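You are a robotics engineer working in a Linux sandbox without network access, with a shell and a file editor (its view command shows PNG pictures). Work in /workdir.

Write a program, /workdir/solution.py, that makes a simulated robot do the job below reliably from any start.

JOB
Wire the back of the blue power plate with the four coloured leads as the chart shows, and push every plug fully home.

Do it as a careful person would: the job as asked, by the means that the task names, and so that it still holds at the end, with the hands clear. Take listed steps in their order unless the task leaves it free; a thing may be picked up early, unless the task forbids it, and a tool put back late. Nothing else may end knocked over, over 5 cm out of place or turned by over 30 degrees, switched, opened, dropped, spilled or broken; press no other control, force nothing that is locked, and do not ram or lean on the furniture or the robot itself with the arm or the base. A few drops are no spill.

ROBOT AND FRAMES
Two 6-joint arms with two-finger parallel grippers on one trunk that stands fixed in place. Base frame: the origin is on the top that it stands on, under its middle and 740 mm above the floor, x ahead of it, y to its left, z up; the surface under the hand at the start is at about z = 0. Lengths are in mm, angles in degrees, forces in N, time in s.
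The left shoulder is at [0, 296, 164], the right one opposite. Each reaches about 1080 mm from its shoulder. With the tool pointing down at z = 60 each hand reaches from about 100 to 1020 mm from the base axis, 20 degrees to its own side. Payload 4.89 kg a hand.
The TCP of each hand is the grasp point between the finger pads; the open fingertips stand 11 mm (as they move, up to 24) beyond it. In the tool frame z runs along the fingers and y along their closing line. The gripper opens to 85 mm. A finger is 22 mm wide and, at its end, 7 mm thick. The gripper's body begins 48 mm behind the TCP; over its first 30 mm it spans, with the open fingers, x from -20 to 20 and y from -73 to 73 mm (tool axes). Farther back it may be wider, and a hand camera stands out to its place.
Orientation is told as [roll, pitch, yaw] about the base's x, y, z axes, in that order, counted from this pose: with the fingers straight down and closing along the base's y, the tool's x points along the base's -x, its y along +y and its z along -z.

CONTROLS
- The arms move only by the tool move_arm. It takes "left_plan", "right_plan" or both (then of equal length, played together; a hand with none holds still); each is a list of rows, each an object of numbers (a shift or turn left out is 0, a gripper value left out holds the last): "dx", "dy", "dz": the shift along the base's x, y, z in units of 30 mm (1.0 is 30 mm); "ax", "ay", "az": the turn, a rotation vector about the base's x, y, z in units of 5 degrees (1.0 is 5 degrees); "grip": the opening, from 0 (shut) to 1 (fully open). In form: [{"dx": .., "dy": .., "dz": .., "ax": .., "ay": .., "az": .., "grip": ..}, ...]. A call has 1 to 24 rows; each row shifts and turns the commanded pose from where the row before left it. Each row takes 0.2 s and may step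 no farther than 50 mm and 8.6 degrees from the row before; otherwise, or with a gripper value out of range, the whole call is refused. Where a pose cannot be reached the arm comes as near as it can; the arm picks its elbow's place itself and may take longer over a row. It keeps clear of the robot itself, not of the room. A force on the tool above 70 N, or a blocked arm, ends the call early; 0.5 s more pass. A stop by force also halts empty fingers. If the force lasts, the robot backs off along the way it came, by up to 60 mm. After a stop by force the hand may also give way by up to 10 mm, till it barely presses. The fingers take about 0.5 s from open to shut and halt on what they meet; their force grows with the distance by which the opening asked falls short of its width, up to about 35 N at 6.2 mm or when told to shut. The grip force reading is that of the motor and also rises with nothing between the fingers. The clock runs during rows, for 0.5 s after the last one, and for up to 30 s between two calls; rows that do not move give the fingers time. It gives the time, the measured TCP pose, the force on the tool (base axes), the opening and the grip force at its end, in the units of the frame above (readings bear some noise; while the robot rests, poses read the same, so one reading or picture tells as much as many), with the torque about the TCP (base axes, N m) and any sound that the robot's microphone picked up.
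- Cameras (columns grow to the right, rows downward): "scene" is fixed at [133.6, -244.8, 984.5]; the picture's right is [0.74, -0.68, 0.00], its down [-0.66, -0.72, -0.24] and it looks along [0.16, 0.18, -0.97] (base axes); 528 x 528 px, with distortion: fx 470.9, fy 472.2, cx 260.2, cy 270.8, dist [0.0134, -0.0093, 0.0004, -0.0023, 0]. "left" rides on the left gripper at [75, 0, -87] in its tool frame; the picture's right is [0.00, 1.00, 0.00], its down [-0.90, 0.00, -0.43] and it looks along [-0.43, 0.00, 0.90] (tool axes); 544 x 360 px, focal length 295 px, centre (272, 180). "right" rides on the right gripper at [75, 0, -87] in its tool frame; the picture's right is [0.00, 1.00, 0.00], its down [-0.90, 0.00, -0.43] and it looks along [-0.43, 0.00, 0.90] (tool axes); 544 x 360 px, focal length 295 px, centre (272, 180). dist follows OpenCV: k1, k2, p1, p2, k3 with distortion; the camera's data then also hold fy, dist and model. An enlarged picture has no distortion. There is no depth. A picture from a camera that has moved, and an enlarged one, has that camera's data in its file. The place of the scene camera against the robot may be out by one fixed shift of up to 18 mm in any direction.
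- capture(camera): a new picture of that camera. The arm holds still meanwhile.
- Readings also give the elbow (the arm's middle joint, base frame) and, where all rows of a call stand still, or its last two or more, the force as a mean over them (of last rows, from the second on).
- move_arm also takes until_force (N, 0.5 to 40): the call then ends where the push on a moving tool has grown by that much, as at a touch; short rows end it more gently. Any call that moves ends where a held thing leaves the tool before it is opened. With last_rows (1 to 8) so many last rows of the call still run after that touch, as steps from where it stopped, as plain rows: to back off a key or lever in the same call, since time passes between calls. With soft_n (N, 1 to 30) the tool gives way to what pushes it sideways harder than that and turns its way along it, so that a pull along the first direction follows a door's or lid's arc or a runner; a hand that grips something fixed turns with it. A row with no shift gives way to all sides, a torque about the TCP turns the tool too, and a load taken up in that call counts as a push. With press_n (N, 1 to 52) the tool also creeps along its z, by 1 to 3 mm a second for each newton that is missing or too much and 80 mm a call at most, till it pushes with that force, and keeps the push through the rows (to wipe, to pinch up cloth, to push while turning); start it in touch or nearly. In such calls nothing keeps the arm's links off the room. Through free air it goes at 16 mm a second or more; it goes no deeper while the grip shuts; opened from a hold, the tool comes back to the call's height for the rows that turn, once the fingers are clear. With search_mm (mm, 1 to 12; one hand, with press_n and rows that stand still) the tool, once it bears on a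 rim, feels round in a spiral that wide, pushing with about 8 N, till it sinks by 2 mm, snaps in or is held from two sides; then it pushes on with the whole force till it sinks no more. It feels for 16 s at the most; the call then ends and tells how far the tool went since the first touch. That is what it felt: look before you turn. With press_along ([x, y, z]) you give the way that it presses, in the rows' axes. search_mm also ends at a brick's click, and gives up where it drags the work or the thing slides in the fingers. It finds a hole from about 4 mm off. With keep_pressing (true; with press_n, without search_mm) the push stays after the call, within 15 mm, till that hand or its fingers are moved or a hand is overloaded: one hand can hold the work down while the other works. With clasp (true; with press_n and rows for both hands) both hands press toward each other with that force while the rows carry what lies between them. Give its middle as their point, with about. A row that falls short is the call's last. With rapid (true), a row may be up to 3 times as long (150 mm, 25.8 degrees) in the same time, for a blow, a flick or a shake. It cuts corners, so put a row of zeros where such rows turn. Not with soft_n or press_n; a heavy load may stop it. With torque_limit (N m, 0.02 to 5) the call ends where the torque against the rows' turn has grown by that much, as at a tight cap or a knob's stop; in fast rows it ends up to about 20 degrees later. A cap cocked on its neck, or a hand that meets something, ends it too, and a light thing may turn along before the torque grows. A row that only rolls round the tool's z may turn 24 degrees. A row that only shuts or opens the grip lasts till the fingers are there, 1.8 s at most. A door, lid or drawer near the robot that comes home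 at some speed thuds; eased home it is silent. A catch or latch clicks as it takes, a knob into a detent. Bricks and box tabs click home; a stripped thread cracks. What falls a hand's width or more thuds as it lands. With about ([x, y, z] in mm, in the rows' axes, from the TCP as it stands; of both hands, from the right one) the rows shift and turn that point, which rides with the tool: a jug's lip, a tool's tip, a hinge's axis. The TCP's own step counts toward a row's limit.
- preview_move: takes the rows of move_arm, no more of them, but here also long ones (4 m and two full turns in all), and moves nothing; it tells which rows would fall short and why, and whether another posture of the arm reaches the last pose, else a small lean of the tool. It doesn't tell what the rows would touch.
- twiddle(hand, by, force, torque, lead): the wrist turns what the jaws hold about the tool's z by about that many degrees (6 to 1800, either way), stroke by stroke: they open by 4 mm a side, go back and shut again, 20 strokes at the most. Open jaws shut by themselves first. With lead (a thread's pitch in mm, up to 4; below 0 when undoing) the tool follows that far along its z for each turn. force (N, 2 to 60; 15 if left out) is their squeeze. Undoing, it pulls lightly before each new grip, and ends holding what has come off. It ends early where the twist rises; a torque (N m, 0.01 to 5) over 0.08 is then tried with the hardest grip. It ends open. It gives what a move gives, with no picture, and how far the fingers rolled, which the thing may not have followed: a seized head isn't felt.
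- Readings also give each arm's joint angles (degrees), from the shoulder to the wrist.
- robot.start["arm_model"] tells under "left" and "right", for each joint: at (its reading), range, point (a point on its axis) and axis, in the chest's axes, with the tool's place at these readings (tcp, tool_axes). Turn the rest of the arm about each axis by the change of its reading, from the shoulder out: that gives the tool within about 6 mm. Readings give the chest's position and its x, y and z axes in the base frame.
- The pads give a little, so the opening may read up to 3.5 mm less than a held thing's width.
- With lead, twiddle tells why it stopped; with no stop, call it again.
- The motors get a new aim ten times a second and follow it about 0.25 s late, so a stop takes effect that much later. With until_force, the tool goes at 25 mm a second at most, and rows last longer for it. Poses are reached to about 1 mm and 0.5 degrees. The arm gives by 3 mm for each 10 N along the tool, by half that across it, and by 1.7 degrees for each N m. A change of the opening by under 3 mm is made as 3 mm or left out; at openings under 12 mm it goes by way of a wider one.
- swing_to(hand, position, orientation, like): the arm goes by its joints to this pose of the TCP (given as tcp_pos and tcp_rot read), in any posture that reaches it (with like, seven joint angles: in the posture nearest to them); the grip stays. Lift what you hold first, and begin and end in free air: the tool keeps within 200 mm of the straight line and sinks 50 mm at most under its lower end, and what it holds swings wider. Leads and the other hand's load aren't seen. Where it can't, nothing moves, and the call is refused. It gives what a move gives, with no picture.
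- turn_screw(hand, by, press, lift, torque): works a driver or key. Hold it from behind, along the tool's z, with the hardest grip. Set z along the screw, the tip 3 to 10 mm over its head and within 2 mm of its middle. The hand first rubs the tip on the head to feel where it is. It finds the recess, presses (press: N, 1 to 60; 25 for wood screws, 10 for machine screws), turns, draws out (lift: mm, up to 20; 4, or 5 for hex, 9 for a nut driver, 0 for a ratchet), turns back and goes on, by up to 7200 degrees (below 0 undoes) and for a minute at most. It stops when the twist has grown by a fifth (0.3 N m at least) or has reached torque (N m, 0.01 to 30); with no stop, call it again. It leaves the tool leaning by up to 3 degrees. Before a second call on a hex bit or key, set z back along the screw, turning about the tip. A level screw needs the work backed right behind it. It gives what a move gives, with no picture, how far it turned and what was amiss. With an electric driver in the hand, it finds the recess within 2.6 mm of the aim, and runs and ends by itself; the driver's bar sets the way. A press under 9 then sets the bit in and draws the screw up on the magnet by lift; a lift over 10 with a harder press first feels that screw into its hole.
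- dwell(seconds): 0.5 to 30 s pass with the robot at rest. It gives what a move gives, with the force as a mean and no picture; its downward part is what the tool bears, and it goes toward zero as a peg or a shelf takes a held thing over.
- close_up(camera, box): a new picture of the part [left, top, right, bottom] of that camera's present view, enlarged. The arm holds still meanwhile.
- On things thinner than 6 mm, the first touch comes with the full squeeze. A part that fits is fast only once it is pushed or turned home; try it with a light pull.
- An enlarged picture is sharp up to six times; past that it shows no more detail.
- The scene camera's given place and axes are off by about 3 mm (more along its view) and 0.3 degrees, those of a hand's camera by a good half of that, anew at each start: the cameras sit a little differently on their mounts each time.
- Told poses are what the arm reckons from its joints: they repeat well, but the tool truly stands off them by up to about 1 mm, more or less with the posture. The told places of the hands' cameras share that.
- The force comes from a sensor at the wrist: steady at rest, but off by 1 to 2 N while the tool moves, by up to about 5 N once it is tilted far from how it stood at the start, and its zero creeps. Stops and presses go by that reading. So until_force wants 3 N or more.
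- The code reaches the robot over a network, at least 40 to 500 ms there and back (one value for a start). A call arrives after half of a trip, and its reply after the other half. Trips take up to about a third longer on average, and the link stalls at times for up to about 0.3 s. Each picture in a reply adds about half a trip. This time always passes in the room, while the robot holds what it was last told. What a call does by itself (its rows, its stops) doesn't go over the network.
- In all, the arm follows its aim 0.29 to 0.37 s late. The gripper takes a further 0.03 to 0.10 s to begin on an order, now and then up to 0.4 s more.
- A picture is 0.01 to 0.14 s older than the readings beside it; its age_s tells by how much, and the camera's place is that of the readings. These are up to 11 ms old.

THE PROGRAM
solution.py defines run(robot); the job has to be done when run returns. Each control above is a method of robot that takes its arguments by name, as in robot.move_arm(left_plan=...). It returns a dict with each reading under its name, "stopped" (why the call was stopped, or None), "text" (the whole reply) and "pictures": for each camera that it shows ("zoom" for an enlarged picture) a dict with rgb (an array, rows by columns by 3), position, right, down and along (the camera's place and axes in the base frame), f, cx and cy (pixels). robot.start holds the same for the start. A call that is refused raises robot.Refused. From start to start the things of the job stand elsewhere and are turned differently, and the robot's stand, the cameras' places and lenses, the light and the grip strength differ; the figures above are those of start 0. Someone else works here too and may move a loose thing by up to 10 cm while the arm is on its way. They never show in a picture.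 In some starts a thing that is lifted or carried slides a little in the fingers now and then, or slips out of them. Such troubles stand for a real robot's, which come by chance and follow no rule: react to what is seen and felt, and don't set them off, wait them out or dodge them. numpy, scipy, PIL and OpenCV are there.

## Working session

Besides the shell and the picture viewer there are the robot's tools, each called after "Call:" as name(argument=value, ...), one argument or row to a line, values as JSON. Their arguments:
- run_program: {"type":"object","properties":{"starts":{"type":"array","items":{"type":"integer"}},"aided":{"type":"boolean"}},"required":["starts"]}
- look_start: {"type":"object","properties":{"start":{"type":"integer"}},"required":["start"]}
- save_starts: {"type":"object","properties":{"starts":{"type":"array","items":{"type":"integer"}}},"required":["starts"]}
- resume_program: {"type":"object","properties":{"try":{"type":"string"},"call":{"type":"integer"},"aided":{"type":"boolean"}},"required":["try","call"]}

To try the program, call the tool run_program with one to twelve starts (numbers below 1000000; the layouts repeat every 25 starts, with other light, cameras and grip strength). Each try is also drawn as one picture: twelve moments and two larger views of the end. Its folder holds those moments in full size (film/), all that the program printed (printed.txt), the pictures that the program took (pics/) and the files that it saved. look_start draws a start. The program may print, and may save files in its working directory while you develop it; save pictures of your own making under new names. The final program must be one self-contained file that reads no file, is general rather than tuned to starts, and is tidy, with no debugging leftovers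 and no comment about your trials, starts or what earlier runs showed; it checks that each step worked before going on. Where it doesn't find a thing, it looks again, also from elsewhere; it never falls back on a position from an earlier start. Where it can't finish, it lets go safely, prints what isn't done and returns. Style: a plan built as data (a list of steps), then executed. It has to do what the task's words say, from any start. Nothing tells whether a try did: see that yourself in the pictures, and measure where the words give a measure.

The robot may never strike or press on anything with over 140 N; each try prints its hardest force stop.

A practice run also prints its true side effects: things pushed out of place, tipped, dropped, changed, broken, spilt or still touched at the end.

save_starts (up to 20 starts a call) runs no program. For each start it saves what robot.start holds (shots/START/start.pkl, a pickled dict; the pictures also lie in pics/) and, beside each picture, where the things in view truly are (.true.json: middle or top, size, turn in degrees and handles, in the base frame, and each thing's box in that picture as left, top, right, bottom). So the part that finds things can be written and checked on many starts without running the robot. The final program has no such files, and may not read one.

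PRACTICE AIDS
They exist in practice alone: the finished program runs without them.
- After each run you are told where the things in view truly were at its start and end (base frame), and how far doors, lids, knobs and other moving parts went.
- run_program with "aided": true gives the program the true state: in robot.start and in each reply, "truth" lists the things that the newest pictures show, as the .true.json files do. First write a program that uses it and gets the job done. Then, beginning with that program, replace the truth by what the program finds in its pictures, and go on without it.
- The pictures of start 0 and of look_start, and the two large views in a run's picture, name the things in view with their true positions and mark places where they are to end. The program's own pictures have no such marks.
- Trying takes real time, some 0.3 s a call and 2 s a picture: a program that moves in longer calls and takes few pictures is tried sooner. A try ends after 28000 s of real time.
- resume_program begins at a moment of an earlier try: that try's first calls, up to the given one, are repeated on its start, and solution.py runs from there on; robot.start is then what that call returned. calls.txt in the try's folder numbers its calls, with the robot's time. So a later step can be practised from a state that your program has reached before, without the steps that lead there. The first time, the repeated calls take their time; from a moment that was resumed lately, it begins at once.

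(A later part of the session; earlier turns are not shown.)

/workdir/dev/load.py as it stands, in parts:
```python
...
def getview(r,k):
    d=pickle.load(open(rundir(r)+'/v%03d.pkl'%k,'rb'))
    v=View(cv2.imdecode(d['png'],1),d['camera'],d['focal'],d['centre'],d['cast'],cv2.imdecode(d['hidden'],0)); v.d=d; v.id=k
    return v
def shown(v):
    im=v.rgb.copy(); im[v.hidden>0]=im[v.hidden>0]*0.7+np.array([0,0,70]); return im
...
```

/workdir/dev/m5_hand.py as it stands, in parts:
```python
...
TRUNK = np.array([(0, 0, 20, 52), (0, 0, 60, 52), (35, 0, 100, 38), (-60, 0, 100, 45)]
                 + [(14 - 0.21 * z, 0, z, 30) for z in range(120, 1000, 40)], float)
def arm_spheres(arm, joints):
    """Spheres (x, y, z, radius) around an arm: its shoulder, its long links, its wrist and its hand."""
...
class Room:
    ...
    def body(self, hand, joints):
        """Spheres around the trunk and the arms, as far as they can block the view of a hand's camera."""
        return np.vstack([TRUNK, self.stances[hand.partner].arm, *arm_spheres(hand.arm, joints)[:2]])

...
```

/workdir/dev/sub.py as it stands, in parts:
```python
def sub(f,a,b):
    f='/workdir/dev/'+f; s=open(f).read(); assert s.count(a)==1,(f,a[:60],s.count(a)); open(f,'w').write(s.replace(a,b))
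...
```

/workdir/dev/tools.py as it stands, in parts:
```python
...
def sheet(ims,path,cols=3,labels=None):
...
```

```bash
cd /workdir/dev; sed -n 300,600p m90_job.py; cat dev_trace.py build.py
```

```text
                  if any(self.seats_for(taker, grip, colour) for grip in GRIPS if grip.price == 0)] or self.hands

        def access(spot):
            return min(8, *(self.room.strain(giver, pose(spot + 25 * UP, turn(yaw * UP) @ TOOL_DOWN), 22)
                            + self.room.strain(giver, pose(spot + 140 * UP, turn(yaw * UP) @ TOOL_DOWN), 22)
                            for giver in givers for yaw in (0, 120, 240)))

        for _, spot in itertools.islice(by_price(zip(prices[allowed], spots[allowed]), access), 40):
            for swing in (0, -45, 45, -90, 90):
                tcp = pose(spot + (finger_reach(0) + 10) * UP, turn(swing * UP) @ upright(start)[:3, :3])
                if self.room.strain(hand, tcp, RELEASE_OPENING) < np.inf:
                    path = carry_path(self.room, hand, start, tcp, PLUG_WIDTH)
                    if path is not None:
                        return path
        return None

    def choose_pinch(self, plugs):
        """The best way to go on with one of these plugs: (plug, pinch, meeting). With no meeting it is first laid elsewhere."""
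        options = [(pinch.price + 4 * ramp(plug.score, 0.75, 0.5), plug, pinch) for plug in plugs for pinch in self.pinches_by(plug, 3, 65)]
        best, choice = 30, None
        for price, plug, pinch in by_price(options):
            if price + 3 < best:
                self.mind_plugs(but=plug.position)
                meeting = self.plan_meeting(pinch.hand, pinch.tcp, once_pinched(inverse(pinch.tcp) @ plug.frame), plug.colour)
                if meeting is not None and price + meeting.price < best:
                    best, choice = price + meeting.price, (plug, pinch, meeting)
        if choice is None or choice[1].price > 7 + 2 * len(self.laid):
            for price, plug, pinch in by_price((pinch.price, plug, pinch) for plug in plugs for pinch in self.pinches_by(plug, 3, 120)):
                if (choice is None or price < choice[1].price - 2) and self.plan_laying(pinch.hand, pinch.tcp, plug.colour):
                    choice = plug, pinch, None
                    break
        if choice is None:
            raise Setback("the fingers cannot get at the lead")
        self.mind_plugs(but=choice[0].position)
        trace_choice(choice, self.plate)  #D
        return choice

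    # ------------------------------------------------------------ handling a lead

    def take(self, pinch, plug=None):
        """Close the fingers on a cord, after a last look at its plug from close by."""
        _, hand, tcp, opening = pinch
        self.attempts.append(pinch)
        if not (self.rig.travel(hand, tcp @ pose(-STANDOFF * UP), opening) and hand.can_reach([tcp])):
            raise Setback("the hand cannot get to the lead")
        if plug is not None:
            view = hand.picture(plug.position, 75)
            seen = track_plug([view], plug.colour, plug.frame, (0.5, 150.0))
            shift, ray = seen.position - plug.position, unit(plug.position - view.camera[:3, 3])
            trace_plug("before grip", seen, [view], self.plate, plug.frame)  #D
            if seen.score < 0.5 * plug.score or np.linalg.norm(shift) > 4:
                raise Setback("the plug is not where it was")
            tcp = shifted(tcp, (shift - ray * shift[2] / ray[2]) * 0.7)
        hand.follow([tcp @ pose(-14 * UP)], 0.4)
        hand.creep(tcp, 7)
        note("pinched", hand.tcp[:3, 3] - tcp[:3, 3], hand.grip(0))  #D
        if not 0.5 < hand.grip(0) < 8:
            self.let_go(hand)
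            raise Setback("the fingers did not close on the cord")

    def carry(self, hand, colour, path):
        """Move what a hand holds of a lead along a path, without pulling on the lead."""
        width, start = hand.opening, hand.aim
        if not self.rig.make_room(hand):
            raise Setback("the other hand is in the way")
        self.cords[colour] = np.zeros((0, 3))
        arrived = hand.follow(path, 0.7, until_force=9)
        if hand.opening < 0.4 * width:
            raise Setback("the lead slipped out of the fingers")
        if not arrived:
            steps = [start] + subdivide([start] + path, 10, 5)
            here = np.argmin([distance(apply(step, 100 * BALL), apply(hand.aim, 100 * BALL)) for step in steps])
            hand.follow(steps[here::-1][:4], 0.4)
            raise Setback("the lead is caught")

    def let_go(self, hand):
        hand.grip(RELEASE_OPENING)
        ways = [hand.aim @ pose(-back * UP) for back in (2 * STANDOFF, STANDOFF, 25)]
        hand.follow([next((way for way in ways if self.room.passable(hand, [ways[-1], way], RELEASE_OPENING, 0)), ways[-1])], 0.4)

    def lay_down(self, hand, colour):
        """Put whatever a hand holds of a lead on the bench and let go."""
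        path = self.plan_laying(hand, hand.aim, colour) if hand.opening > 0.5 else None
        if path is not None:
            with contextlib.suppress(Setback):
                self.carry(hand, colour, path)
        self.laid.append(hand.aim[:3, 3])
        note("laid", hand.name, apply(inverse(self.plate), hand.aim[:3, 3]).round(), hand.opening)  #D
        self.let_go(hand)

    def see_held(self, giver, colour, expected):
        """The pose of the plug that a giver holds out."""
        point = expected[:3, 3]

        @functools.cache
        def blocked(ray):
            return 7 * ramp(gap_to_hand(giver.aim, CORD_WIDTH, point + np.outer(np.arange(-160, 160, 4), ray)), 9, -4)

        views = [self.rig.picture(giver, point, 80)] if apply(inverse(giver.aim), point)[0] > 0 else []
        if views and held_by_pin(inverse(giver.aim) @ expected):
            plug = track_plug(views, colour, expected, (0.5, 100.0))
            trace_plug("by pin", plug, views, self.plate, expected, expected)  #D
            if plug.score > 0.6 and distance(plug.position, point) < 3 and np.linalg.norm(turn_between(expected, plug.frame)) < 10:
                return expected
        views = self.rig.look_around([giver.partner], point, 230, 110, views, blocked)
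        if len(views) < 2:
            raise Setback("the plug that is held out cannot be viewed")
        plug = track_plug(views, colour, expected)
        if plug.score < 0.72:
            plug = max(filter(None, [plug, fit_plug(views, colour, point)]), key=lambda fit: fit.score)
        trace_plug("held", plug, views, self.plate, expected, expected)  #D
        if plug.score < 0.5:
            raise Setback("the plug that is held out is not in sight")
        return plug.frame

    def receive(self, taker, colour, frame):
        """Close a taker's fingers on the plug that its partner holds out. Returns the grip and the delivery, or None."""
        for grip in fitting_grips(inverse(taker.partner.tcp) @ frame):
            tcp = frame @ grip.tool
            far = tcp @ pose(-2 * STANDOFF * UP)
            with self.room.standing(taker.partner, self.room.rests[taker.partner], OPEN):
                delivery = self.room.strain(taker, tcp, GRIP_OPENING) < np.inf and self.plan_delivery(taker, tcp, grip, colour)
            if (delivery and self.room.strain(taker, tcp, GRIP_OPENING, 0) < np.inf and self.room.passable(taker, [tcp, far], GRIP_OPENING, 0)
                    and self.rig.travel(taker, far, GRIP_OPENING) and taker.can_reach([tcp])):
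                arrived = taker.follow([tcp @ pose(-25 * UP)], 0.5) and taker.creep(tcp, 6)
                if arrived and abs(taker.grip(0) - PLUG_WIDTH) < 1.3:
                    note("received", round(bearing(grip.tool[:, 2])), taker.opening)  #D
                    return grip, delivery
                note("MISSED", arrived, taker.opening)  #D
                self.let_go(taker)
                break
        return None

    def hand_over(self, giver, colour, meeting):
        """Pass the plug by which a giver has pinched the cord to its partner. Returns the grip and the delivery."""
        for _ in range(3):
            self.carry(giver, colour, meeting.path)
            with self.room.standing(giver, giver.aim, CORD_WIDTH):
                frame = self.see_held(giver, colour, meeting.frame)
                received = self.receive(giver.partner, colour, frame)
            if received:
                with self.room.standing(giver.partner, giver.partner.aim, PLUG_WIDTH):
                    self.let_go(giver)
                return received
            meeting = self.plan_meeting(giver, giver.aim, inverse(giver.aim) @ frame, colour)
            if meeting is None:
                break
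        raise Setback("the plug cannot be handed over")

    def true_grip(self, hand, grip, colour):
        """The grip as a picture of the held plug shows it. A turn counts only where the pin bears it out."""
        expected = hand.tcp @ inverse(grip.tool)
        view = hand.picture(expected[:3, 3], 60)
        plug = track_plug([view], colour, expected, (0.5, 5000.0))
        if plug.shown["pin"] < 0.7:
            pivot, axis = apply(hand.tcp, (finger_reach(PLUG_WIDTH) - 2) * UP), hand.tcp[:3, 1]
            for angle in (-15, 15, -30, 30, -50, 50):
                turned = track_plug([view], colour, turned_about(expected, pivot, turn(angle * axis)), (0.5, 60.0))
                if turned.shown["pin"] > 0.7 and turned.score > plug.score + 0.12:
                    plug = turned
        trace_plug("in hand", plug, [view], self.plate, expected, hand.tcp)  #D
        return grip._replace(tool=inverse(plug.frame) @ hand.tcp) if plug.score > 0.5 else grip

    def insert(self, hand, grip, colour, seat):
        """Feel a held plug into a terminal."""
        for reach in (5, 9):
            tcp = seat @ self.true_grip(hand, grip, colour).tool
            if self.room.strain(hand, shifted(tcp, 4 * UP), PLUG_WIDTH) == np.inf:
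                tcp = seat @ grip.tool
            hand.follow([shifted(tcp, HOVER * UP)], 0.4)
            hand.creep(shifted(tcp, 11.5 * UP), 6)
            reply = hand.send([{"dz": 0}] * 3, press_n=20, search_mm=reach, press_along=[0, 0, -1])
            hand.aim = hand.tcp
            miss = (hand.tcp @ inverse(tcp) @ seat)[:3, 3] - seat[:3, 3]
            note("inserted", miss, "snap" in reply["text"], reply["stopped"] and reply["stopped"][28:60])  #D
            if "snap" in reply["text"] or (reply["stopped"] and -7 < miss[2] < 5.5):
                return
            hand.follow([shifted(hand.aim, (HOVER - miss[2]) * UP)], 0.3)
            hand.aim = hand.tcp
        raise Setback("the plug does not go in")

    def press_home(self, terminal):
        """Push on the back of a plug with shut fingers, and feel by its height whether it is home."""
        seat = self.seated.pop(terminal)
        self.mind_plugs()
        top, cords = seat[:3, 3] + (BODY[0] + finger_reach(0)) * UP, self.cords_of(WIRING, [seat, *self.seated.values()])
        options = []
        for hand, yaw in itertools.product(self.calibrated, range(0, 360, 15)):
            tcp = pose(top, turn(yaw * UP) @ TOOL_DOWN)
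            price = self.room.strain(hand, shifted(tcp, -2 * UP), 0)
            if price < np.inf:
                options.append((price + cord_price(tcp, 0, cords) + 3 * self.rig.resting(hand)
                                + abs(hand.arm.joints(tcp)[5] - hand.joints[5]) / 100, hand, tcp))
        self.seated[terminal] = seat
        self.mind_plugs()
        for _, hand, tcp in sorted(options, key=lambda option: option[0])[:8]:
            if self.rig.travel(hand, shifted(tcp, 30 * UP), 0):
                proud = -np.inf
                if not hand.creep(shifted(tcp, -4 * UP), 5):
                    hand.send([{"dz": 0}] * 6, press_n=50)
                    proud = hand.tcp[2, 3] - tcp[2, 3]
                hand.send([{"dz": 1}] * 2 + [{"dz": 0}])
                hand.aim = hand.tcp
                note("pressed", terminal, proud)  #D
                if proud < -3:
                    del self.seated[terminal]
                    raise Setback("the plug is not in its terminal")
                if proud > 1.5:
                    raise Setback("the plug stands proud of its terminal")
                return
        raise Setback("no hand can get to the terminal")

    def plug_in(self, colour):
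        """Take up a loose plug of a lead and put it home in its terminal, or else in a handier place."""
        self.inspect_plate()
        plug, pinch, meeting = self.choose_pinch(self.loose_plugs(colour))
        self.take(pinch, plug)
        self.spots[colour] = [spot for spot in self.spots[colour] if distance(spot, plug.position) > 8]
        holder = pinch.hand
        if meeting is None:
            return self.lay_down(holder, colour)
        try:
            grip, (terminal, seat, path) = self.hand_over(holder, colour, meeting)
            holder = holder.partner
            note("deliver", terminal, round(bearing((inverse(self.plate) @ seat)[:, 1])))  #D
            self.carry(holder, colour, path)
            self.insert(holder, grip, colour, seat)
        except Setback:
            self.lay_down(holder, colour)
            raise
        self.seated[terminal] = seat
        self.let_go(holder)
        self.press_home(terminal)

    def connect(self, colour, count):
        """See to it that this many plugs of a lead are home in their terminals."""
        for _ in range(3):
            if 2 - len(self.free_terminals(colour)) >= count:
                self.laid.clear()
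                return
            self.plug_in(colour)
        raise Setback("the plug cannot be brought to its terminal")

    def finish(self):
        self.mind_plugs()
        self.inspect_plate()  #D
        if not all([self.rig.make_room(hand) for hand in self.hands]):
            raise Setback("a hand is not clear")

    def plan(self):
        return ([Step("raise the arms", self.rig.clear_start, (), 1), Step("find the plate", self.locate_plate, (), 2)]
                + [Step(f"calibrate the {hand.name} hand", self.calibrate_hand, (hand,), 2) for hand in self.hands]
                + [Step("map the bench", self.map_bench, (), 2)]
                + [Step(f"connect {colour} plug {count}", self.connect, (colour, count), 2) for colour in WIRING for count in (1, 2)]
                + [Step("draw the hands clear", self.finish, (), 2)])


def run(robot):
    job = Job(robot)
    for step in job.plan():
        if skip_step(job, step): continue  #D
        for _ in range(step.tries):
            trace_step(job, step)  #D
            try:
                step.action(*step.arguments)
                break
            except Setback as setback:
                reason = setback
                note("SETBACK", setback)  #D
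        else:
            print(f"Not done: {step.title} ({reason}).")

import pickle as _pickle, time as _time
np.set_printoptions(precision=2, suppress=True, linewidth=220)
_state = {"n": 0, "calls": 0, "clock": 0.0, "t0": _time.time(), "views": []}
def note(*a):
    with open("log.txt", "a") as f:
        print("%6.1f c%d w%d" % (_state["clock"], _state["calls"], _time.time() - _state["t0"]), *[round(float(x), 2) if isinstance(x, (float, np.floating)) else x for x in a], file=f)
def trace_move(hand, rows, options, reply):
    _state["calls"] += 1; _state["clock"] = reply["clock"]; h = hand.name
    extra = [l for l in reply["text"].split("\n") if not l.startswith(("left_", "right_", "chest", "clock", "stops so far")) and "joints allow" not in l]
    note("   mv", h[0], len(rows), {k: v for k, v in options.items() if k != "rapid"} or "", reply[h + "_tcp_pos"], reply[h + "_tcp_rot"], "F", reply[h + "_ft_force"], reply[h + "_ft_torque"], "o", reply[h + "_opening"], *extra)
def trace_view(hand, view, shot):
    _state["calls"] += 1; view.id = _state["n"]; _state["n"] += 1
    note("   view", view.id, hand.name, view.camera[:3, 3], view.camera[:3, 2], round(view.focal))
    _state["views"].append((view, hand.name, hand.tcp, hand.opening, hand.trim.copy(), _state.get("truth")))
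    flush_views(1)
def trace_plug(title, plug, views, plate, ref=None, tcp=None):
    _state.setdefault("plugs", []).append((title, [v.id for v in views], plug and plug.colour, None if plug is None else plug.frame, plug and plug.shown)); dump("plugs", _state["plugs"])
    if plug is None: return note(title, [v.id for v in views], None)
    f = inverse(plate) @ plug.frame
    more = [] if ref is None else ["d", (plug.position - ref[:3, 3]) @ (np.eye(3) if tcp is None else tcp[:3, :3]), turn_between(ref, plug.frame) @ (np.eye(3) if tcp is None else tcp[:3, :3])]
    note(title, [v.id for v in views], plug.colour, plug.score, np.array(list(plug.shown.values())), *(more or ["at", f[:3, 3].round(1), "pin", f[:3, 0], "boot", f[:3, 1]]))
def trace_choice(choice, plate):
    plug, k, m = choice; h = inverse(k.tcp) @ plug.frame
    note("choice", k.hand.name, "p%.1f" % k.price, apply(inverse(plate), plug.position).round()[:2], "%s%d t%d o%d" % ("PIN" if held_by_pin(h) else "cord", h[0, 3], angle_between(k.tcp[:3, 2], -UP), k.opening),
         *(["m%.1f" % m.price, apply(inverse(plate), m.frame[:3, 3]).round()[:2], "s%d" % round(bearing(m.grip.tool[:, 2]))] if m else ["LAY"]))
def _snapshot(job):
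    d = {k: v for k, v in job.__dict__.items() if k not in ("rig", "room", "hands", "attempts", "calibrated")}
    return dict(job=d, hands=[(h.offset, h.trim, h.cast, h.aim, h.mount, {k: v for k, v in h.lens.items()} if _state.get("full") else None) for h in job.hands], 
                bench=cv2.imencode(".png", (job.room.bench * 10).astype(np.uint16))[1], model=job.hands[0].readings["arm_model"], readings={k: v for k, v in job.hands[0].readings.items() if k.startswith(("left_", "right_", "chest"))})
def trace_step(job, step):
    note("STEP", step.title); d = _snapshot(job); d["title"] = step.title; dump("state%d" % _state["calls"], d)
def restore(job, d):
    job.__dict__.update(d["job"]); job.calibrated = list(job.hands); job.room.bench = job.room.ground = cv2.imdecode(d["bench"], -1) / 10.0
    for h, v in zip(job.hands, d["hands"]):
        h.offset, h.trim, h.cast, h.aim, h.mount = v[:5]
def skip_step(job, step):
    d = _state.get("resume")
    if d is None: return False
    if d["title"] != step.title: return True
    restore(job, _state.pop("resume")); return False
def flush_views(keep=0):
    while len(_state["views"]) > keep:
        view, name, tcp, opening, trim, truth = _state["views"].pop(0)
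        _pickle.dump(dict(png=cv2.imencode(".png", view.rgb)[1], hidden=cv2.imencode(".png", view.hidden)[1], camera=view.camera, focal=view.focal, centre=view.centre, cast=view.cast, hand=name, tcp=tcp, opening=opening, trim=trim, truth=truth), open("v%03d.pkl" % view.id, "wb"))
def dump(name, data):
    _pickle.dump(data, open(name + ".pkl", "wb"))
class _Spy:
    def __init__(self, robot):
        self._r = robot; self.start = dict(robot.start)
        if "resume" in _state:
            lens = dict(rgb=np.zeros((360, 544, 3), np.uint8), f=295, cx=272, cy=180, position=[0, 0, 0], right=[1, 0, 0], down=[0, 1, 0], along=[0, 0, 1])
            self.start = {**_state["resume"]["readings"], **robot.start, "arm_model": _state["resume"]["model"], "pictures": {"left": lens, "right": lens}}
    def __getattr__(self, k):
        a = getattr(self._r, k)
        if k in ("capture", "close_up"):
            def f(**kw):
                o = a(**kw); _state["truth"] = o.get("truth"); return o
            return f
        if k == "preview_move": _state["calls"] += 1
        return a
_run = run
def run(robot):
    try:
        _run(_Spy(robot))
    finally:
        flush_views(); note("cpu", _time.process_time())
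import glob,sys,re
src=''.join(open(f).read() for f in sorted(glob.glob('/workdir/dev/m[0-9]*_*.py')))
args=sys.argv[1:]
if 'final' in args:
    src=''.join(l for l in src.splitlines(True) if not l.rstrip().endswith('#D'))
    src=re.sub(r'\n{4,}','\n\n\n',src)
else:
    for a in args:
        if a.endswith('.py'): src+=open(a).read()
    src+=open('/workdir/dev/dev_trace.py').read()
    for a in args:
        if ':' in a:
            import base64; r,c=a.split(':')
            src+='import base64 as _b\n_state["resume"]=_pickle.loads(_b.b64decode(%r)); _state["calls"]=%s\n'%(base64.b64encode(open('/workdir/runs/%s/state%s.pkl'%(r,c),'rb').read()),c)
compile(src,'solution.py','exec')
open('/workdir/solution.py','w').write(src); print(len(src.splitlines()),'lines')
```

```bash
cd /workdir/dev; ls /workdir/runs | tail -20; cat lg.py load.py t8.py sub.py sp.py show.py lg.sh; python3 lg.py '017_start0' | cut -c1-220 | head -70
```

```text
013_start0
013_start10
013_start17
013_start21
013_start3
013_start8
014_start0
014_start12
014_start4
015_start0
015_start1
015_start12
015_start17
015_start4
015_start5
016_start0
017_start0
017_start1
017_start4
017_start5
import sys,re,glob
# brief log: lg.py RUN [from [to]]; RUN may be a glob; -q hides steps without trouble
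quiet='-q' in sys.argv; args=[a for a in sys.argv[1:] if a!='-q']
a=int(args[1]) if len(args)>1 else 0; b=int(args[2]) if len(args)>2 else 1e9
num=lambda s:[float(x) for x in re.findall(r'-?\d+\.?\d*',s)]
for d in sorted(glob.glob('/workdir/runs/'+args[0])):
  out=[]
  for l in open(d+'/log.txt'):
    m=re.match(r' *[\d.]+ c(\d+) w\d+ (.*)',l)
    if not m: continue
    c,t=int(m[1]),re.sub(r'  +',' ',m[2]).replace('[ ','[')
    if not a<=c<=b: continue
    if t.startswith('STEP'):
        if c>30: out.append('\nc%d %s:'%(c,t[5:].replace('connect ','').replace(' plug','').upper()))
    elif t.startswith('examine'):
        if 'None' in t: out.append('ex%d:none'%num(t)[0]); continue
        n=num(t.split(']',1)[1]); out.append('ex%d:%.2f(%d,%d,%d)%s'%(num(t)[0],n[0],*n[5:8],'~' if max(abs(n[10]),abs(n[13]))>.3 else ''))
    elif t.startswith('choice'): out.append('{'+t[7:].replace('left','L').replace('right','R').replace('. ',' ').replace('.]',']').replace(' o22','')+'}')
    elif t.startswith(('before grip','in hand','by pin','held')):
        k=num(t)[0]; n=[k]+num(t.split(']',1)[1]); big=n[1]<.55 or max(map(abs,n[6:9]))>2 or max(map(abs,n[9:12]))>8
        if big or t[0]=='h': out.append('%s%d:%.2f%s'%({'be':'bg','in':'ih','by':'bp','he':'held'}[t[:2]],n[0],n[1],str([round(x) for x in n[6:12]]).replace(' ','') if big else ''))
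    elif t.startswith('inserted'): n=num(t); out.append('ins(%.0f,%.0f,%.0f)%s'%(*n[:3],'S' if 'True' in t else '?' if 'None' in t else ''))
    elif t.startswith('pressed'): out.append('pr%.1f'%float(t.split()[-1]))
    elif t.startswith('pinched'): n=num(t); out.append('o%.1f'%n[3]+('(dz%.0f)'%n[2] if abs(n[2])>1.2 else ''))
    elif t.startswith('received'): n=num(t); out.append('s%d'%n[0]+('o%.1f'%n[1] if abs(n[1]-11.8)>.6 else ''))
    elif t.startswith('deliver'): out.append(t[8:].replace(' ',''))
    elif t.startswith(' mv'):
        if ('stopped' in t and 'it sank' not in t and ("'until_force': 5" not in t)) or 'leant' in t or 'thud' in t or 'out of reach' in t:
            out.append('<c%d %s %s>'%(c,''.join(re.findall(r"until_force': \d+|search|press_n",t)[:1])[-7:],re.sub(r'\(\w+ hand\)|; the commanded.*|stopped in row|the force on the tool | by as much as was asked','',t.split(' o ')[1])[:110]))
    elif not t.startswith((' view','spots','calibration','hand ','cpu')):
        s='!c%d %s'%(c,t[:130].replace('SETBACK ',''))
        if not (out and out[-1][:22]==s[:22]): out.append(s)
  lines=' '.join(out).split('\n')
  print(d.split('/')[-1],'\n'.join(l for l in lines if not quiet or '!' in l or '<' in l or '?' in l))
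import glob,pickle,time,sys,json
for _f in sorted(glob.glob('/workdir/dev/m[0-9]*_*.py')): exec(compile(open(_f).read(),_f,'exec'))
from tools import sheet,pic
np.set_printoptions(precision=2,suppress=True,linewidth=200)
def note(*a): print(*[round(float(x), 2) if isinstance(x, (float, np.floating)) else x for x in a])
def trace_move(*a): pass
def trace_view(*a): pass
def trace_plug(*a): pass
def dump(*a): pass
def rundir(r): return glob.glob('/workdir/runs/'+r)[0]
def getview(r,k):
    d=pickle.load(open(rundir(r)+'/v%03d.pkl'%k,'rb'))
    v=View(cv2.imdecode(d['png'],1),d['camera'],d['focal'],d['centre'],d['cast'],cv2.imdecode(d['hidden'],0)); v.d=d; v.id=k
    return v
def shown(v):
    im=v.rgb.copy(); im[v.hidden>0]=im[v.hidden>0]*0.7+np.array([0,0,70]); return im
def tcp_of(st,h): return pose(st[h+'_tcp_pos'],Rotation.from_euler('xyz',st[h+'_tcp_rot'],degrees=True).as_matrix()@TOOL_DOWN)
def oldview(f,cast=None):
    p,o=pic(f); st=o['st']; h=min(HANDS,key=lambda h:distance(st[h+'_tcp_pos'],p['position']))
    if cast is None: cast=np.median(chroma_of(p['rgb'][:220]).reshape(-1,2),0)-WOOD_CHROMA
    v=View(p['rgb'],camera_of(p),p['f'],(p['cx']-.5,p['cy']-.5),cast)
    for (low, high), side in itertools.product(finger_boxes(st[h+'_opening']), (-1, 1)):
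        v.paint(v.hidden, apply(tcp_of(st,h), box_corners(low - 0.7, high + 0.7) * [1, side, 1]))
    v.hand=h; v.o=o
    return v
def draw(view,plug,near=None,size=200,r=24):
    P=Patch(view,plug.colour if plug else 'red',plug.position if plug else near); im=P.view.rgb.copy()
    im[P.view.hidden>0]=im[P.view.hidden>0]*0.7+np.array([0,0,70])
    if plug:
        pts,n,names,off,cl=P.edges(plug.frame,0.4)
        for q,c in zip(P.view.project(pts),cl): cv2.circle(im,tuple(np.round(q).astype(int)),1,(0,255,255) if c>0.5 else (255,0,255),-1)
    k=int((36-r)*5); im=im[k:len(im)-k,k:len(im)-k]
    return cv2.resize(im,(size,size),interpolation=cv2.INTER_AREA)
_t=open('/workdir/dev/dev_trace.py').read()
for _n,_e in (('def trace_choice','def _snapshot'),('def restore','def skip_step')): exec(_t[_t.index(_n):_t.index(_e)])
def getjob(r,c):
    d=pickle.load(open(rundir(r)+'/state%s.pkl'%c,'rb'))
    class R: start={**pickle.load(open('/workdir/shots/0/start.pkl','rb')),**d['readings'],'arm_model':d['model']}
    J=Job(R); restore(J,d); return J
import re
def job_at(r,c):
    """job with the hands where they stood after call c"""
    ks=[int(re.findall(r'state(\d+)',f)[0]) for f in glob.glob(rundir(r)+'/state*.pkl')]; J=getjob(r,max(k for k in ks if k<=c))
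    for l in open(rundir(r)+'/log.txt'):
        m=re.match(r' *[\d.]+ c(\d+) w\d+ +mv (\w) \d+ (?:\{.*?\})? (\[.*?\]) (\[.*?\]) F.* o ([\d.]+)',l)
        if m and int(m[1])<=c:
            h=J.hands[m[2]=='r']; h.readings[h.name+'_tcp_pos']=eval(m[3]); h.readings[h.name+'_tcp_rot']=eval(m[4]); h.readings[h.name+'_opening']=float(m[5]); h.aim=h.tcp
            j=h.arm.joints(h.aim)
            if j is not None: h.readings[h.name+'_joint angles']=np.insert(j,2,0)
    J.mind_plugs(); return J
from load import *
# t8.py RUN:CALL:view,view ... [plan]
ims=[];labs=[]
for a in sys.argv[1:]:
    if ':' not in a: continue
    r,c,ks=a.split(':'); J=getjob(r,c); P=pickle.load(open(rundir(r)+'/plugs.pkl','rb')); plugs=[]; V={}
    for k in map(int,ks.split(',')):
        title,ids,colour,frame,sh=[p for p in P if k in p[1]][0]
        plugs.append(Plug(colour,frame,sh)); J.note_cords([getview(r,i) for i in ids],frame[:3,3],80); V[plugs[-1]]=getview(r,k)
    J.spots[colour]=[p.position for p in plugs]
    for p in plugs:
        t=time.time(); K=sorted(J.pinches_by(p,3,65),key=lambda k:k.price)
        print(a,['%s%.1f'%(k.hand.name[0],k.price) for k in K],'%.1fs'%(time.time()-t))
        v=V[p].crop(p.position,55,3); im=v.rgb.copy(); own=J.cords_of([colour],[p.frame]); line=trace_cord(own,p.frame,110)
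        for q in v.project(J.cords_of(WIRING,[p.frame])): cv2.circle(im,tuple(q.round().astype(int)),1,(255,0,255),-1)
        cv2.polylines(im,[v.project(line).round().astype(np.int32)],False,(255,255,255)); 
        if 'z' in sys.argv: print(line[:14,2].round(1))
        if K:
            k=K[0]; trace_choice((p,k,None),J.plate)
            for s in(-1,1):
                g=k.opening/2; cv2.polylines(im,[v.project(apply(k.tcp,[(x,s*y,finger_reach(k.opening)) for x,y in((-11,g),(11,g),(11,g+7),(-11,g+7))])).round().astype(np.int32)],True,(0,255,255))
        ims.append(im); labs.append(v and a.split('start')[1])
    if 'plan' in sys.argv:
        t=time.time()
        try: ch=J.choose_pinch(plugs)
        except Setback as e: print(e)
        print('choose %.1fs'%(time.time()-t))
sheet(ims,'../v/a.png',min(4,len(ims)),labs)
def sub(f,a,b):
    f='/workdir/dev/'+f; s=open(f).read(); assert s.count(a)==1,(f,a[:60],s.count(a)); open(f,'w').write(s.replace(a,b))
def cut(f,a,b,new):
    """replace from the start of a up to (not including) b"""
    f='/workdir/dev/'+f; s=open(f).read(); assert s.count(a)==1,(f,a[:60],s.count(a)); i=s.index(a); j=s.index(b,i+1) if b else len(s); open(f,'w').write(s[:i]+new+s[j:])
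from load import *
# usage: sp.py TITLE RUN[:view,view] ...
ims=[];labs=[]
for r in sys.argv[2:]:
    r,*sel=r.split(':'); sel=[int(x) for x in sel[0].split(',')] if sel else None
    for title,ids,colour,frame,sh in pickle.load(open(rundir(r)+'/plugs.pkl','rb')):
        if frame is not None and (sys.argv[1]=='any' or title.startswith(sys.argv[1])) and (sel is None or set(ids)&set(sel)):
            for k in ids:
                ims.append(draw(getview(r,k),Plug(colour,frame,sh),size=220,r=26)); labs.append('%s/%d'%(r.split('start')[1],k))
sheet(ims,'../v/a.png',min(len(ims),6),labs)
from load import *
r=sys.argv[1]; ids=[]
for a in sys.argv[2:]:
    ids+=list(range(int(a.split('-')[0]),int(a.split('-')[-1])+1))
import os
ids=[k for k in ids if os.path.exists(rundir(r)+'/v%03d.pkl'%k)]
ims=[shown(getview(r,k)) for k in ids]; cols=3 if len(ims)<=9 else 4 if len(ims)<=20 else 6
f=3/cols
sheet([cv2.resize(i,None,fx=f,fy=f,interpolation=cv2.INTER_AREA) for i in ims],'/workdir/v/a.png',cols,ids)
#!/bin/bash
# usage: lg.sh RUN [from-call to-call] : without a range only the main notes
f=/workdir/runs/$1/log.txt
if [ -z "$2" ]; then grep -v "    mv\|    view\|spots\|preview\|calibration" $f | sed -E 's/^ *[0-9.]+ (c[0-9]+) w[0-9]+/\1/; s/  +/ /g; s/\[ /[/g' | cut -c1-${W:-200}
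else awk -v a=$2 -v b=$3 '{c=substr($2,2)+0; if(c>=a&&c<=b) print}' $f | sed -E 's/^ *[0-9.]+ (c[0-9]+) w[0-9]+/\1/; s/  +/ /g; s/\[ /[/g; s/the commanded pose.*//; s/\(..*t hand\)//' | cut -c1-${W:-260}; fi
017_start0 
c34 YELLOW 1: ex24:0.86(26,-158,6) ex27:0.87(211,-68,6) {R p5.8 [27 -159] PIN21 t15 o14 m3.8 [50 -55] s0} o14.0 !c74 the fingers did not close on the cord 
c74 YELLOW 1: ex40:0.85(29,-159,6) ex43:0.87(211,-68,6) {L p6.3 [30 -160] PIN-23 t2 m3.6 [50 -55] s0} <c110 rce': 7 22.4  3 : changed> o3.8(dz3) held47:0.82[0,0,-2,-7,16,2] s-15 switchOUT-30 ins(-0,-1,1)S pr-0.5 
c141 YELLOW 2: ex60:0.85(189,-45,11)~ {L p4.2 [189 -45] cord27 t13 LAY} o2.1 !c175 laid left [0. -170. 40.] 2.1 ex73:0.87(20,-145,7) {L p0.0 [21 -145] PIN21 t5 m4.0 [-0 -55] s0} <c207 rce': 7 22.4  3 : changed> o3.8 s0 s
c231 BLACK 1: ex88:0.88(74,108,5) ex91:0.32(316,60,48)~ ex94:0.28(134,16,41)~ {L p0.6 [75 108] PIN23 t18 LAY} o3.8 !c277 laid left [180. 115. 40.] 3.8 ex107:0.86(193,106,6) ex110:0.88(327,42,5) {L p0.0 [193 106] PIN21 t2
c340 BLACK 2: ex125:0.90(342,19,5) {R p0.5 [342 19] PIN23 t0 m5.2 [100 -110] s0} o3.8 s0 inletN-75 ih130:0.53[-1,0,0,0,0,0] ins(-1,-0,0)S pr0.7 
c395 RED 1: ex140:0.81(-260,36,6) ex143:0.83(-153,88,5) {L p0.0 [-153 88] PIN21 t1 m3.7 [-100 55] s0} o3.8 s0 inletL75 ins(1,-0,3) pr-0.2 
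c454 RED 2: ex158:0.70(-152,19,9)~ {L p3.9 [-153 19] cord18 t0 m3.4 [-50 55] s-15} o2.1 !c489 NO ROUTE right [286.21 -931.12 424.38] [354.21 -25.26 246.36] held162:0.65[12,0,1,170,56,-2] s15 switchIN-45 ih165:0.49[0,0,0,
c520 GREEN 1: ex176:0.77(30,-100,5) ex179:0.84(27,110,6) {L p0.0 [30 -100] PIN21 t0 m3.1 [-50 -55] s-15} o3.8 bp183:0.85[0,2,0,-1,0,-1] s-15 socketE75 !c568 NO ROUTE left [254.51 -79.2 183.42] [613.26 498.97 424.29] !c56
c570 GREEN 1: ex193:0.83(27,112,6) ex196:0.83(-36,-55,37)~ {R p0.0 [28 113] PIN21 t0 m4.0 [-100 0] s0} o3.8 s0 socketE75 ih201:0.53[0,0,0,0,0,0] ins(-0,0,1)S pr0.3 
c633 GREEN 2: ex211:0.75(-22,-71,10)~ {R p1.5 [-22 -71] PIN23 t14 o14 m5.0 [-100 0] s0} o3.8 s0 inletE45 ih216:0.53[-1,0,0,0,0,0] ins(0,0,1)S pr0.6 
c688 DRAW THE HANDS CLEAR:
```

```bash
ls /workdir/runs/017_start0 | grep -v pkl; ls /workdir/runs/017_start0/film
```

```text
calls.txt
film
film.png
log.txt
pics
printed.txt
solution.py
00_0s.png
01_40s.png
02_90s.png
03_134s.png
04_219s.png
05_305s.png
06_500s.png
07_694s.png
08_871s.png
09_1027s.png
10_1267s.png
11_1438s.png
```

View /workdir/runs/017_start0/film.png

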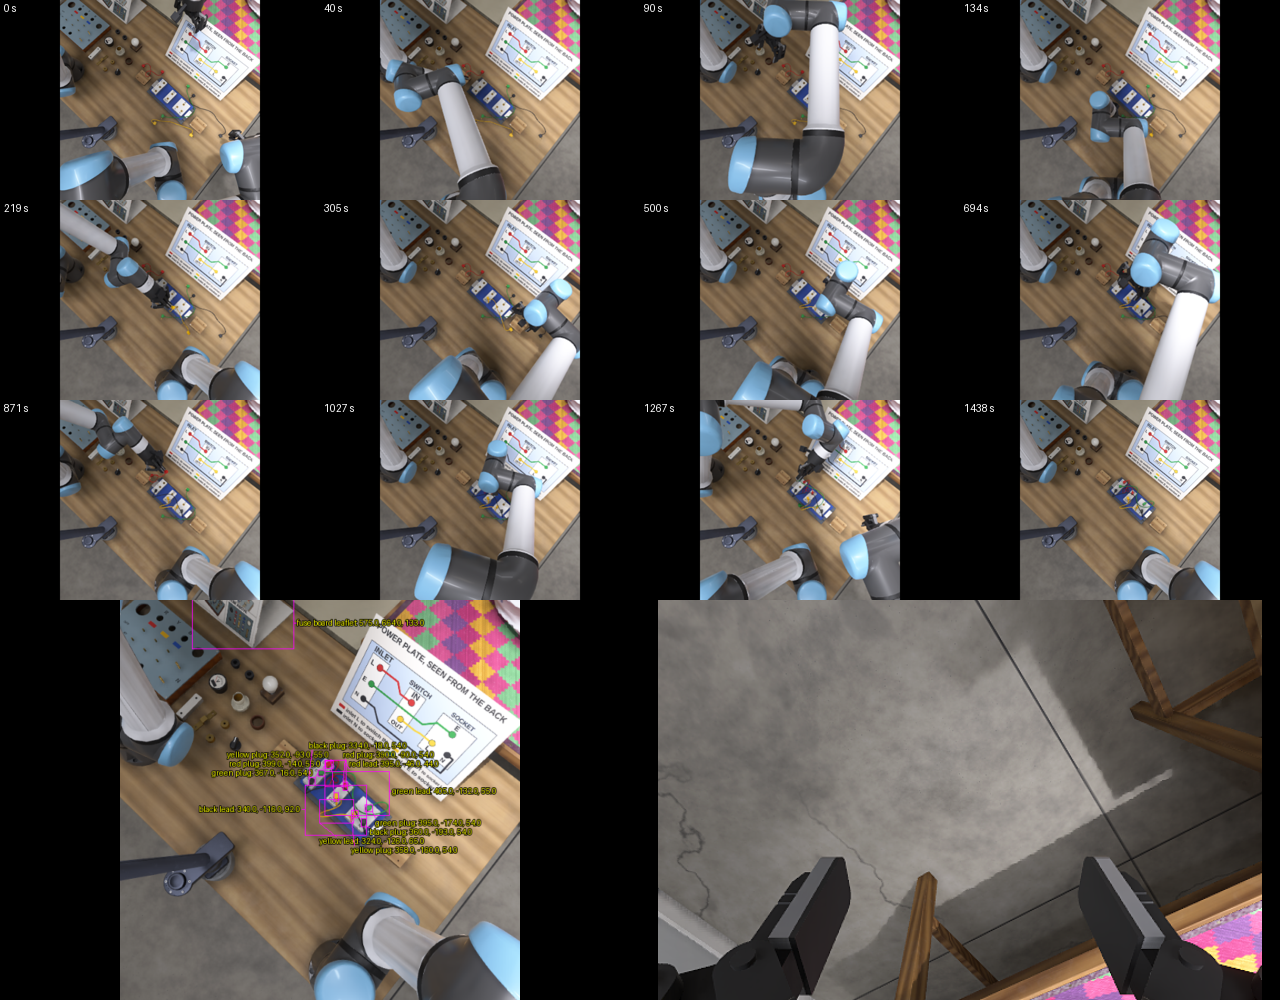

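```bash
cd /workdir/dev; python3 lg.py '017_start4' | cut -c1-700
```

```text
017_start4 
c34 YELLOW 1: ex24:0.72(124,-105,6) ex27:0.76(155,-61,7) {L p6.6 [155 -62] cord31 t4 o14 m2.6 [100 -55] s15} o2.0 held31:0.75[-3,1,0,1,-1,0] s15 switchOUT-30 <c87  85.0 heard: thud> ins(-1,-1,0)S pr0.4 
c99 YELLOW 2: ex44:0.82(56,-69,15)~ {L p3.2 [57 -69] PIN21 t38 m4.0 [100 -55] s-15} o3.9 s-15o12.5 socketL-120 ins(-1,1,7) ins(-0,1,6) <c155 rce': 9 12.1  13 : changed> !c156 laid right [-60. -140. 68.] 12.1 !c158 the plug does not go in 
c158 YELLOW 2: ex60:0.73(-38,-143,8) {L p5.9 [-39 -143] cord2 t21 m7.2 [-100 -110] s30} o2.3 held64:0.91[14,10,-13,32,-41,5] held67:0.78[7,-10,15,-36,19,19] s-15 socketL-120 ins(-2,1,5) pr0.4 
c228 BLACK 1: ex80:0.73(121,-110,5) ex83:0.72(34,-143,6) {L p0.0 [34 -144] PIN21 t0 m3.2 [50 -55] s0} o3.9 s0o12.5 socketN-45 ih88:0.47[0,0,0,0,0,0] ins(-0,0,3)S pr0.4 
c289 BLACK 2: ex98:0.38(113,-59,20)~ ex101:0.45(91,-20,59)~ ex104:0.65(88,-17,58)~ !c325 no loose black plug is in sight 
c325 BLACK 2: ex116:0.38(113,-59,20)~ ex119:0.20(-14,-19,44)~ ex122:0.23(34,-1,95)~ !c361 no loose black plug is in sight 
c361 RED 1: ex134:0.81(-79,118,6) ex137:0.67(-311,144,6) {R p3.6 [-80 119] PIN23 t2 m4.6 [-100 55] s0} o4.7(dz2) bp141:0.49[0,-1,0,1,1,-1] held141:0.77[-2,-5,-3,-4,-16,25] s-15 inletL75 !c415 NO ROUTE right [381.57 8.45 142.6 ] [286.14 -931.3 424.51] !c415 laid left [-97. 69. 170.] 12.1 !c417 the other hand is in the way 
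c417 RED 1: !c417 NO ROUTE right [381.57 8.45 142.6 ] [286.14 -931.3 424.51] ex154:0.75(-256,130,6) ex157:0.82(-57,48,41)~ {R p4.9 [-57 48] PIN21 t40 m4.5 [50 55] s15} o0.0 !c458 the fingers did not close on the cord 
c458 RED 2: ex170:0.75(-260,131,6) ex173:0.50(-63,58,25)~ ex176:0.50(-61,58,28)~ {L p2.4 [-260 131] PIN21 t30 o14 LAY} o3.9 !c504 laid left [-60. -140. 40.] 3.9 ex189:0.68(-121,27,48)~ ex192:0.72(-27,-152,11)~ {L p1.5 [-27 -152] PIN21 t32 m4.3 [-100 -55] s-15} o3.9 s-15 switchIN105 ins(1,1,2)S pr0.6 ex207:0.77(-126,39,33) {R p14.6 [-127 40] PIN22 t41 o14 m3.8 [-150 55] s-30} o3.9 s-15 inletL15 <c610  85.0 right hand out of reach, approached as far as the arm can: row 3 (row 3: the arm would meet the other arm> <c611  85.0 right hand out of reach, approached as far as the arm can: row 1 (row 1: the arm would meet the other arm> <c612  85.0 right hand out of reach, approached as far as the arm
c615 RED 2: ex221:0.75(-169,72,8)~ {R p4.6 [-170 73] PIN-21 t23 m5.4 [-100 110] s-30} o14.4 !c650 the fingers did not close on the cord 
c650 GREEN 1: ex234:0.70(-169,-118,6) ex237:0.71(-130,-189,6) {L p0.0 [-130 -190] PIN21 t0 m3.2 [-100 -55] s0} o3.9 !c691 NO ROUTE right [286.14 -931.3 424.51] [240.9 13.67 234.67] s15 socketE90 ih242:0.68[-1,0,-1,0,26,0] ins(-5,-2,9)? ins(-0,-1,1)S pr0.3 
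c716 GREEN 2: ex253:0.66(-126,-75,8) {L p0.0 [-127 -76] PIN21 t3 m4.3 [-100 55] s0} o3.9 s0o12.5 inletE150 ih258:0.47[-2,0,-1,0,0,0] ins(-0,-1,4) pr0.5 
c771 DRAW THE HANDS CLEAR:
```

```bash
cd /workdir/dev; cat > e.py <<'E'
from sub import *
sub('m5_hand.py','''        return np.vstack([TRUNK, self.stances[hand.partner].arm, *arm_spheres(hand.arm, joints)[:2]])''','''        other = self.stances[hand.partner]
        return np.vstack([TRUNK, other.shoulder, other.links, other.wrist, *arm_spheres(hand.arm, joints)[:3]])''')
E
python3 e.py; cat > q.py <<'E'
from load import *
ims=[];labs=[]
for r,ks in (('017_start4',(98,99,100)),('017_start5',(262,263,264)),('015_start17',(127,128,129))):
    for k in ks:
        ims.append(cv2.resize(shown(getview(r,k)),None,fx=.8,fy=.8,interpolation=cv2.INTER_AREA)); labs.append(r[-3:]+'/%d'%k)
sheet(ims,'../v/a.png',3,labs)
E
python3 q.py
```

```text
(no output)
```

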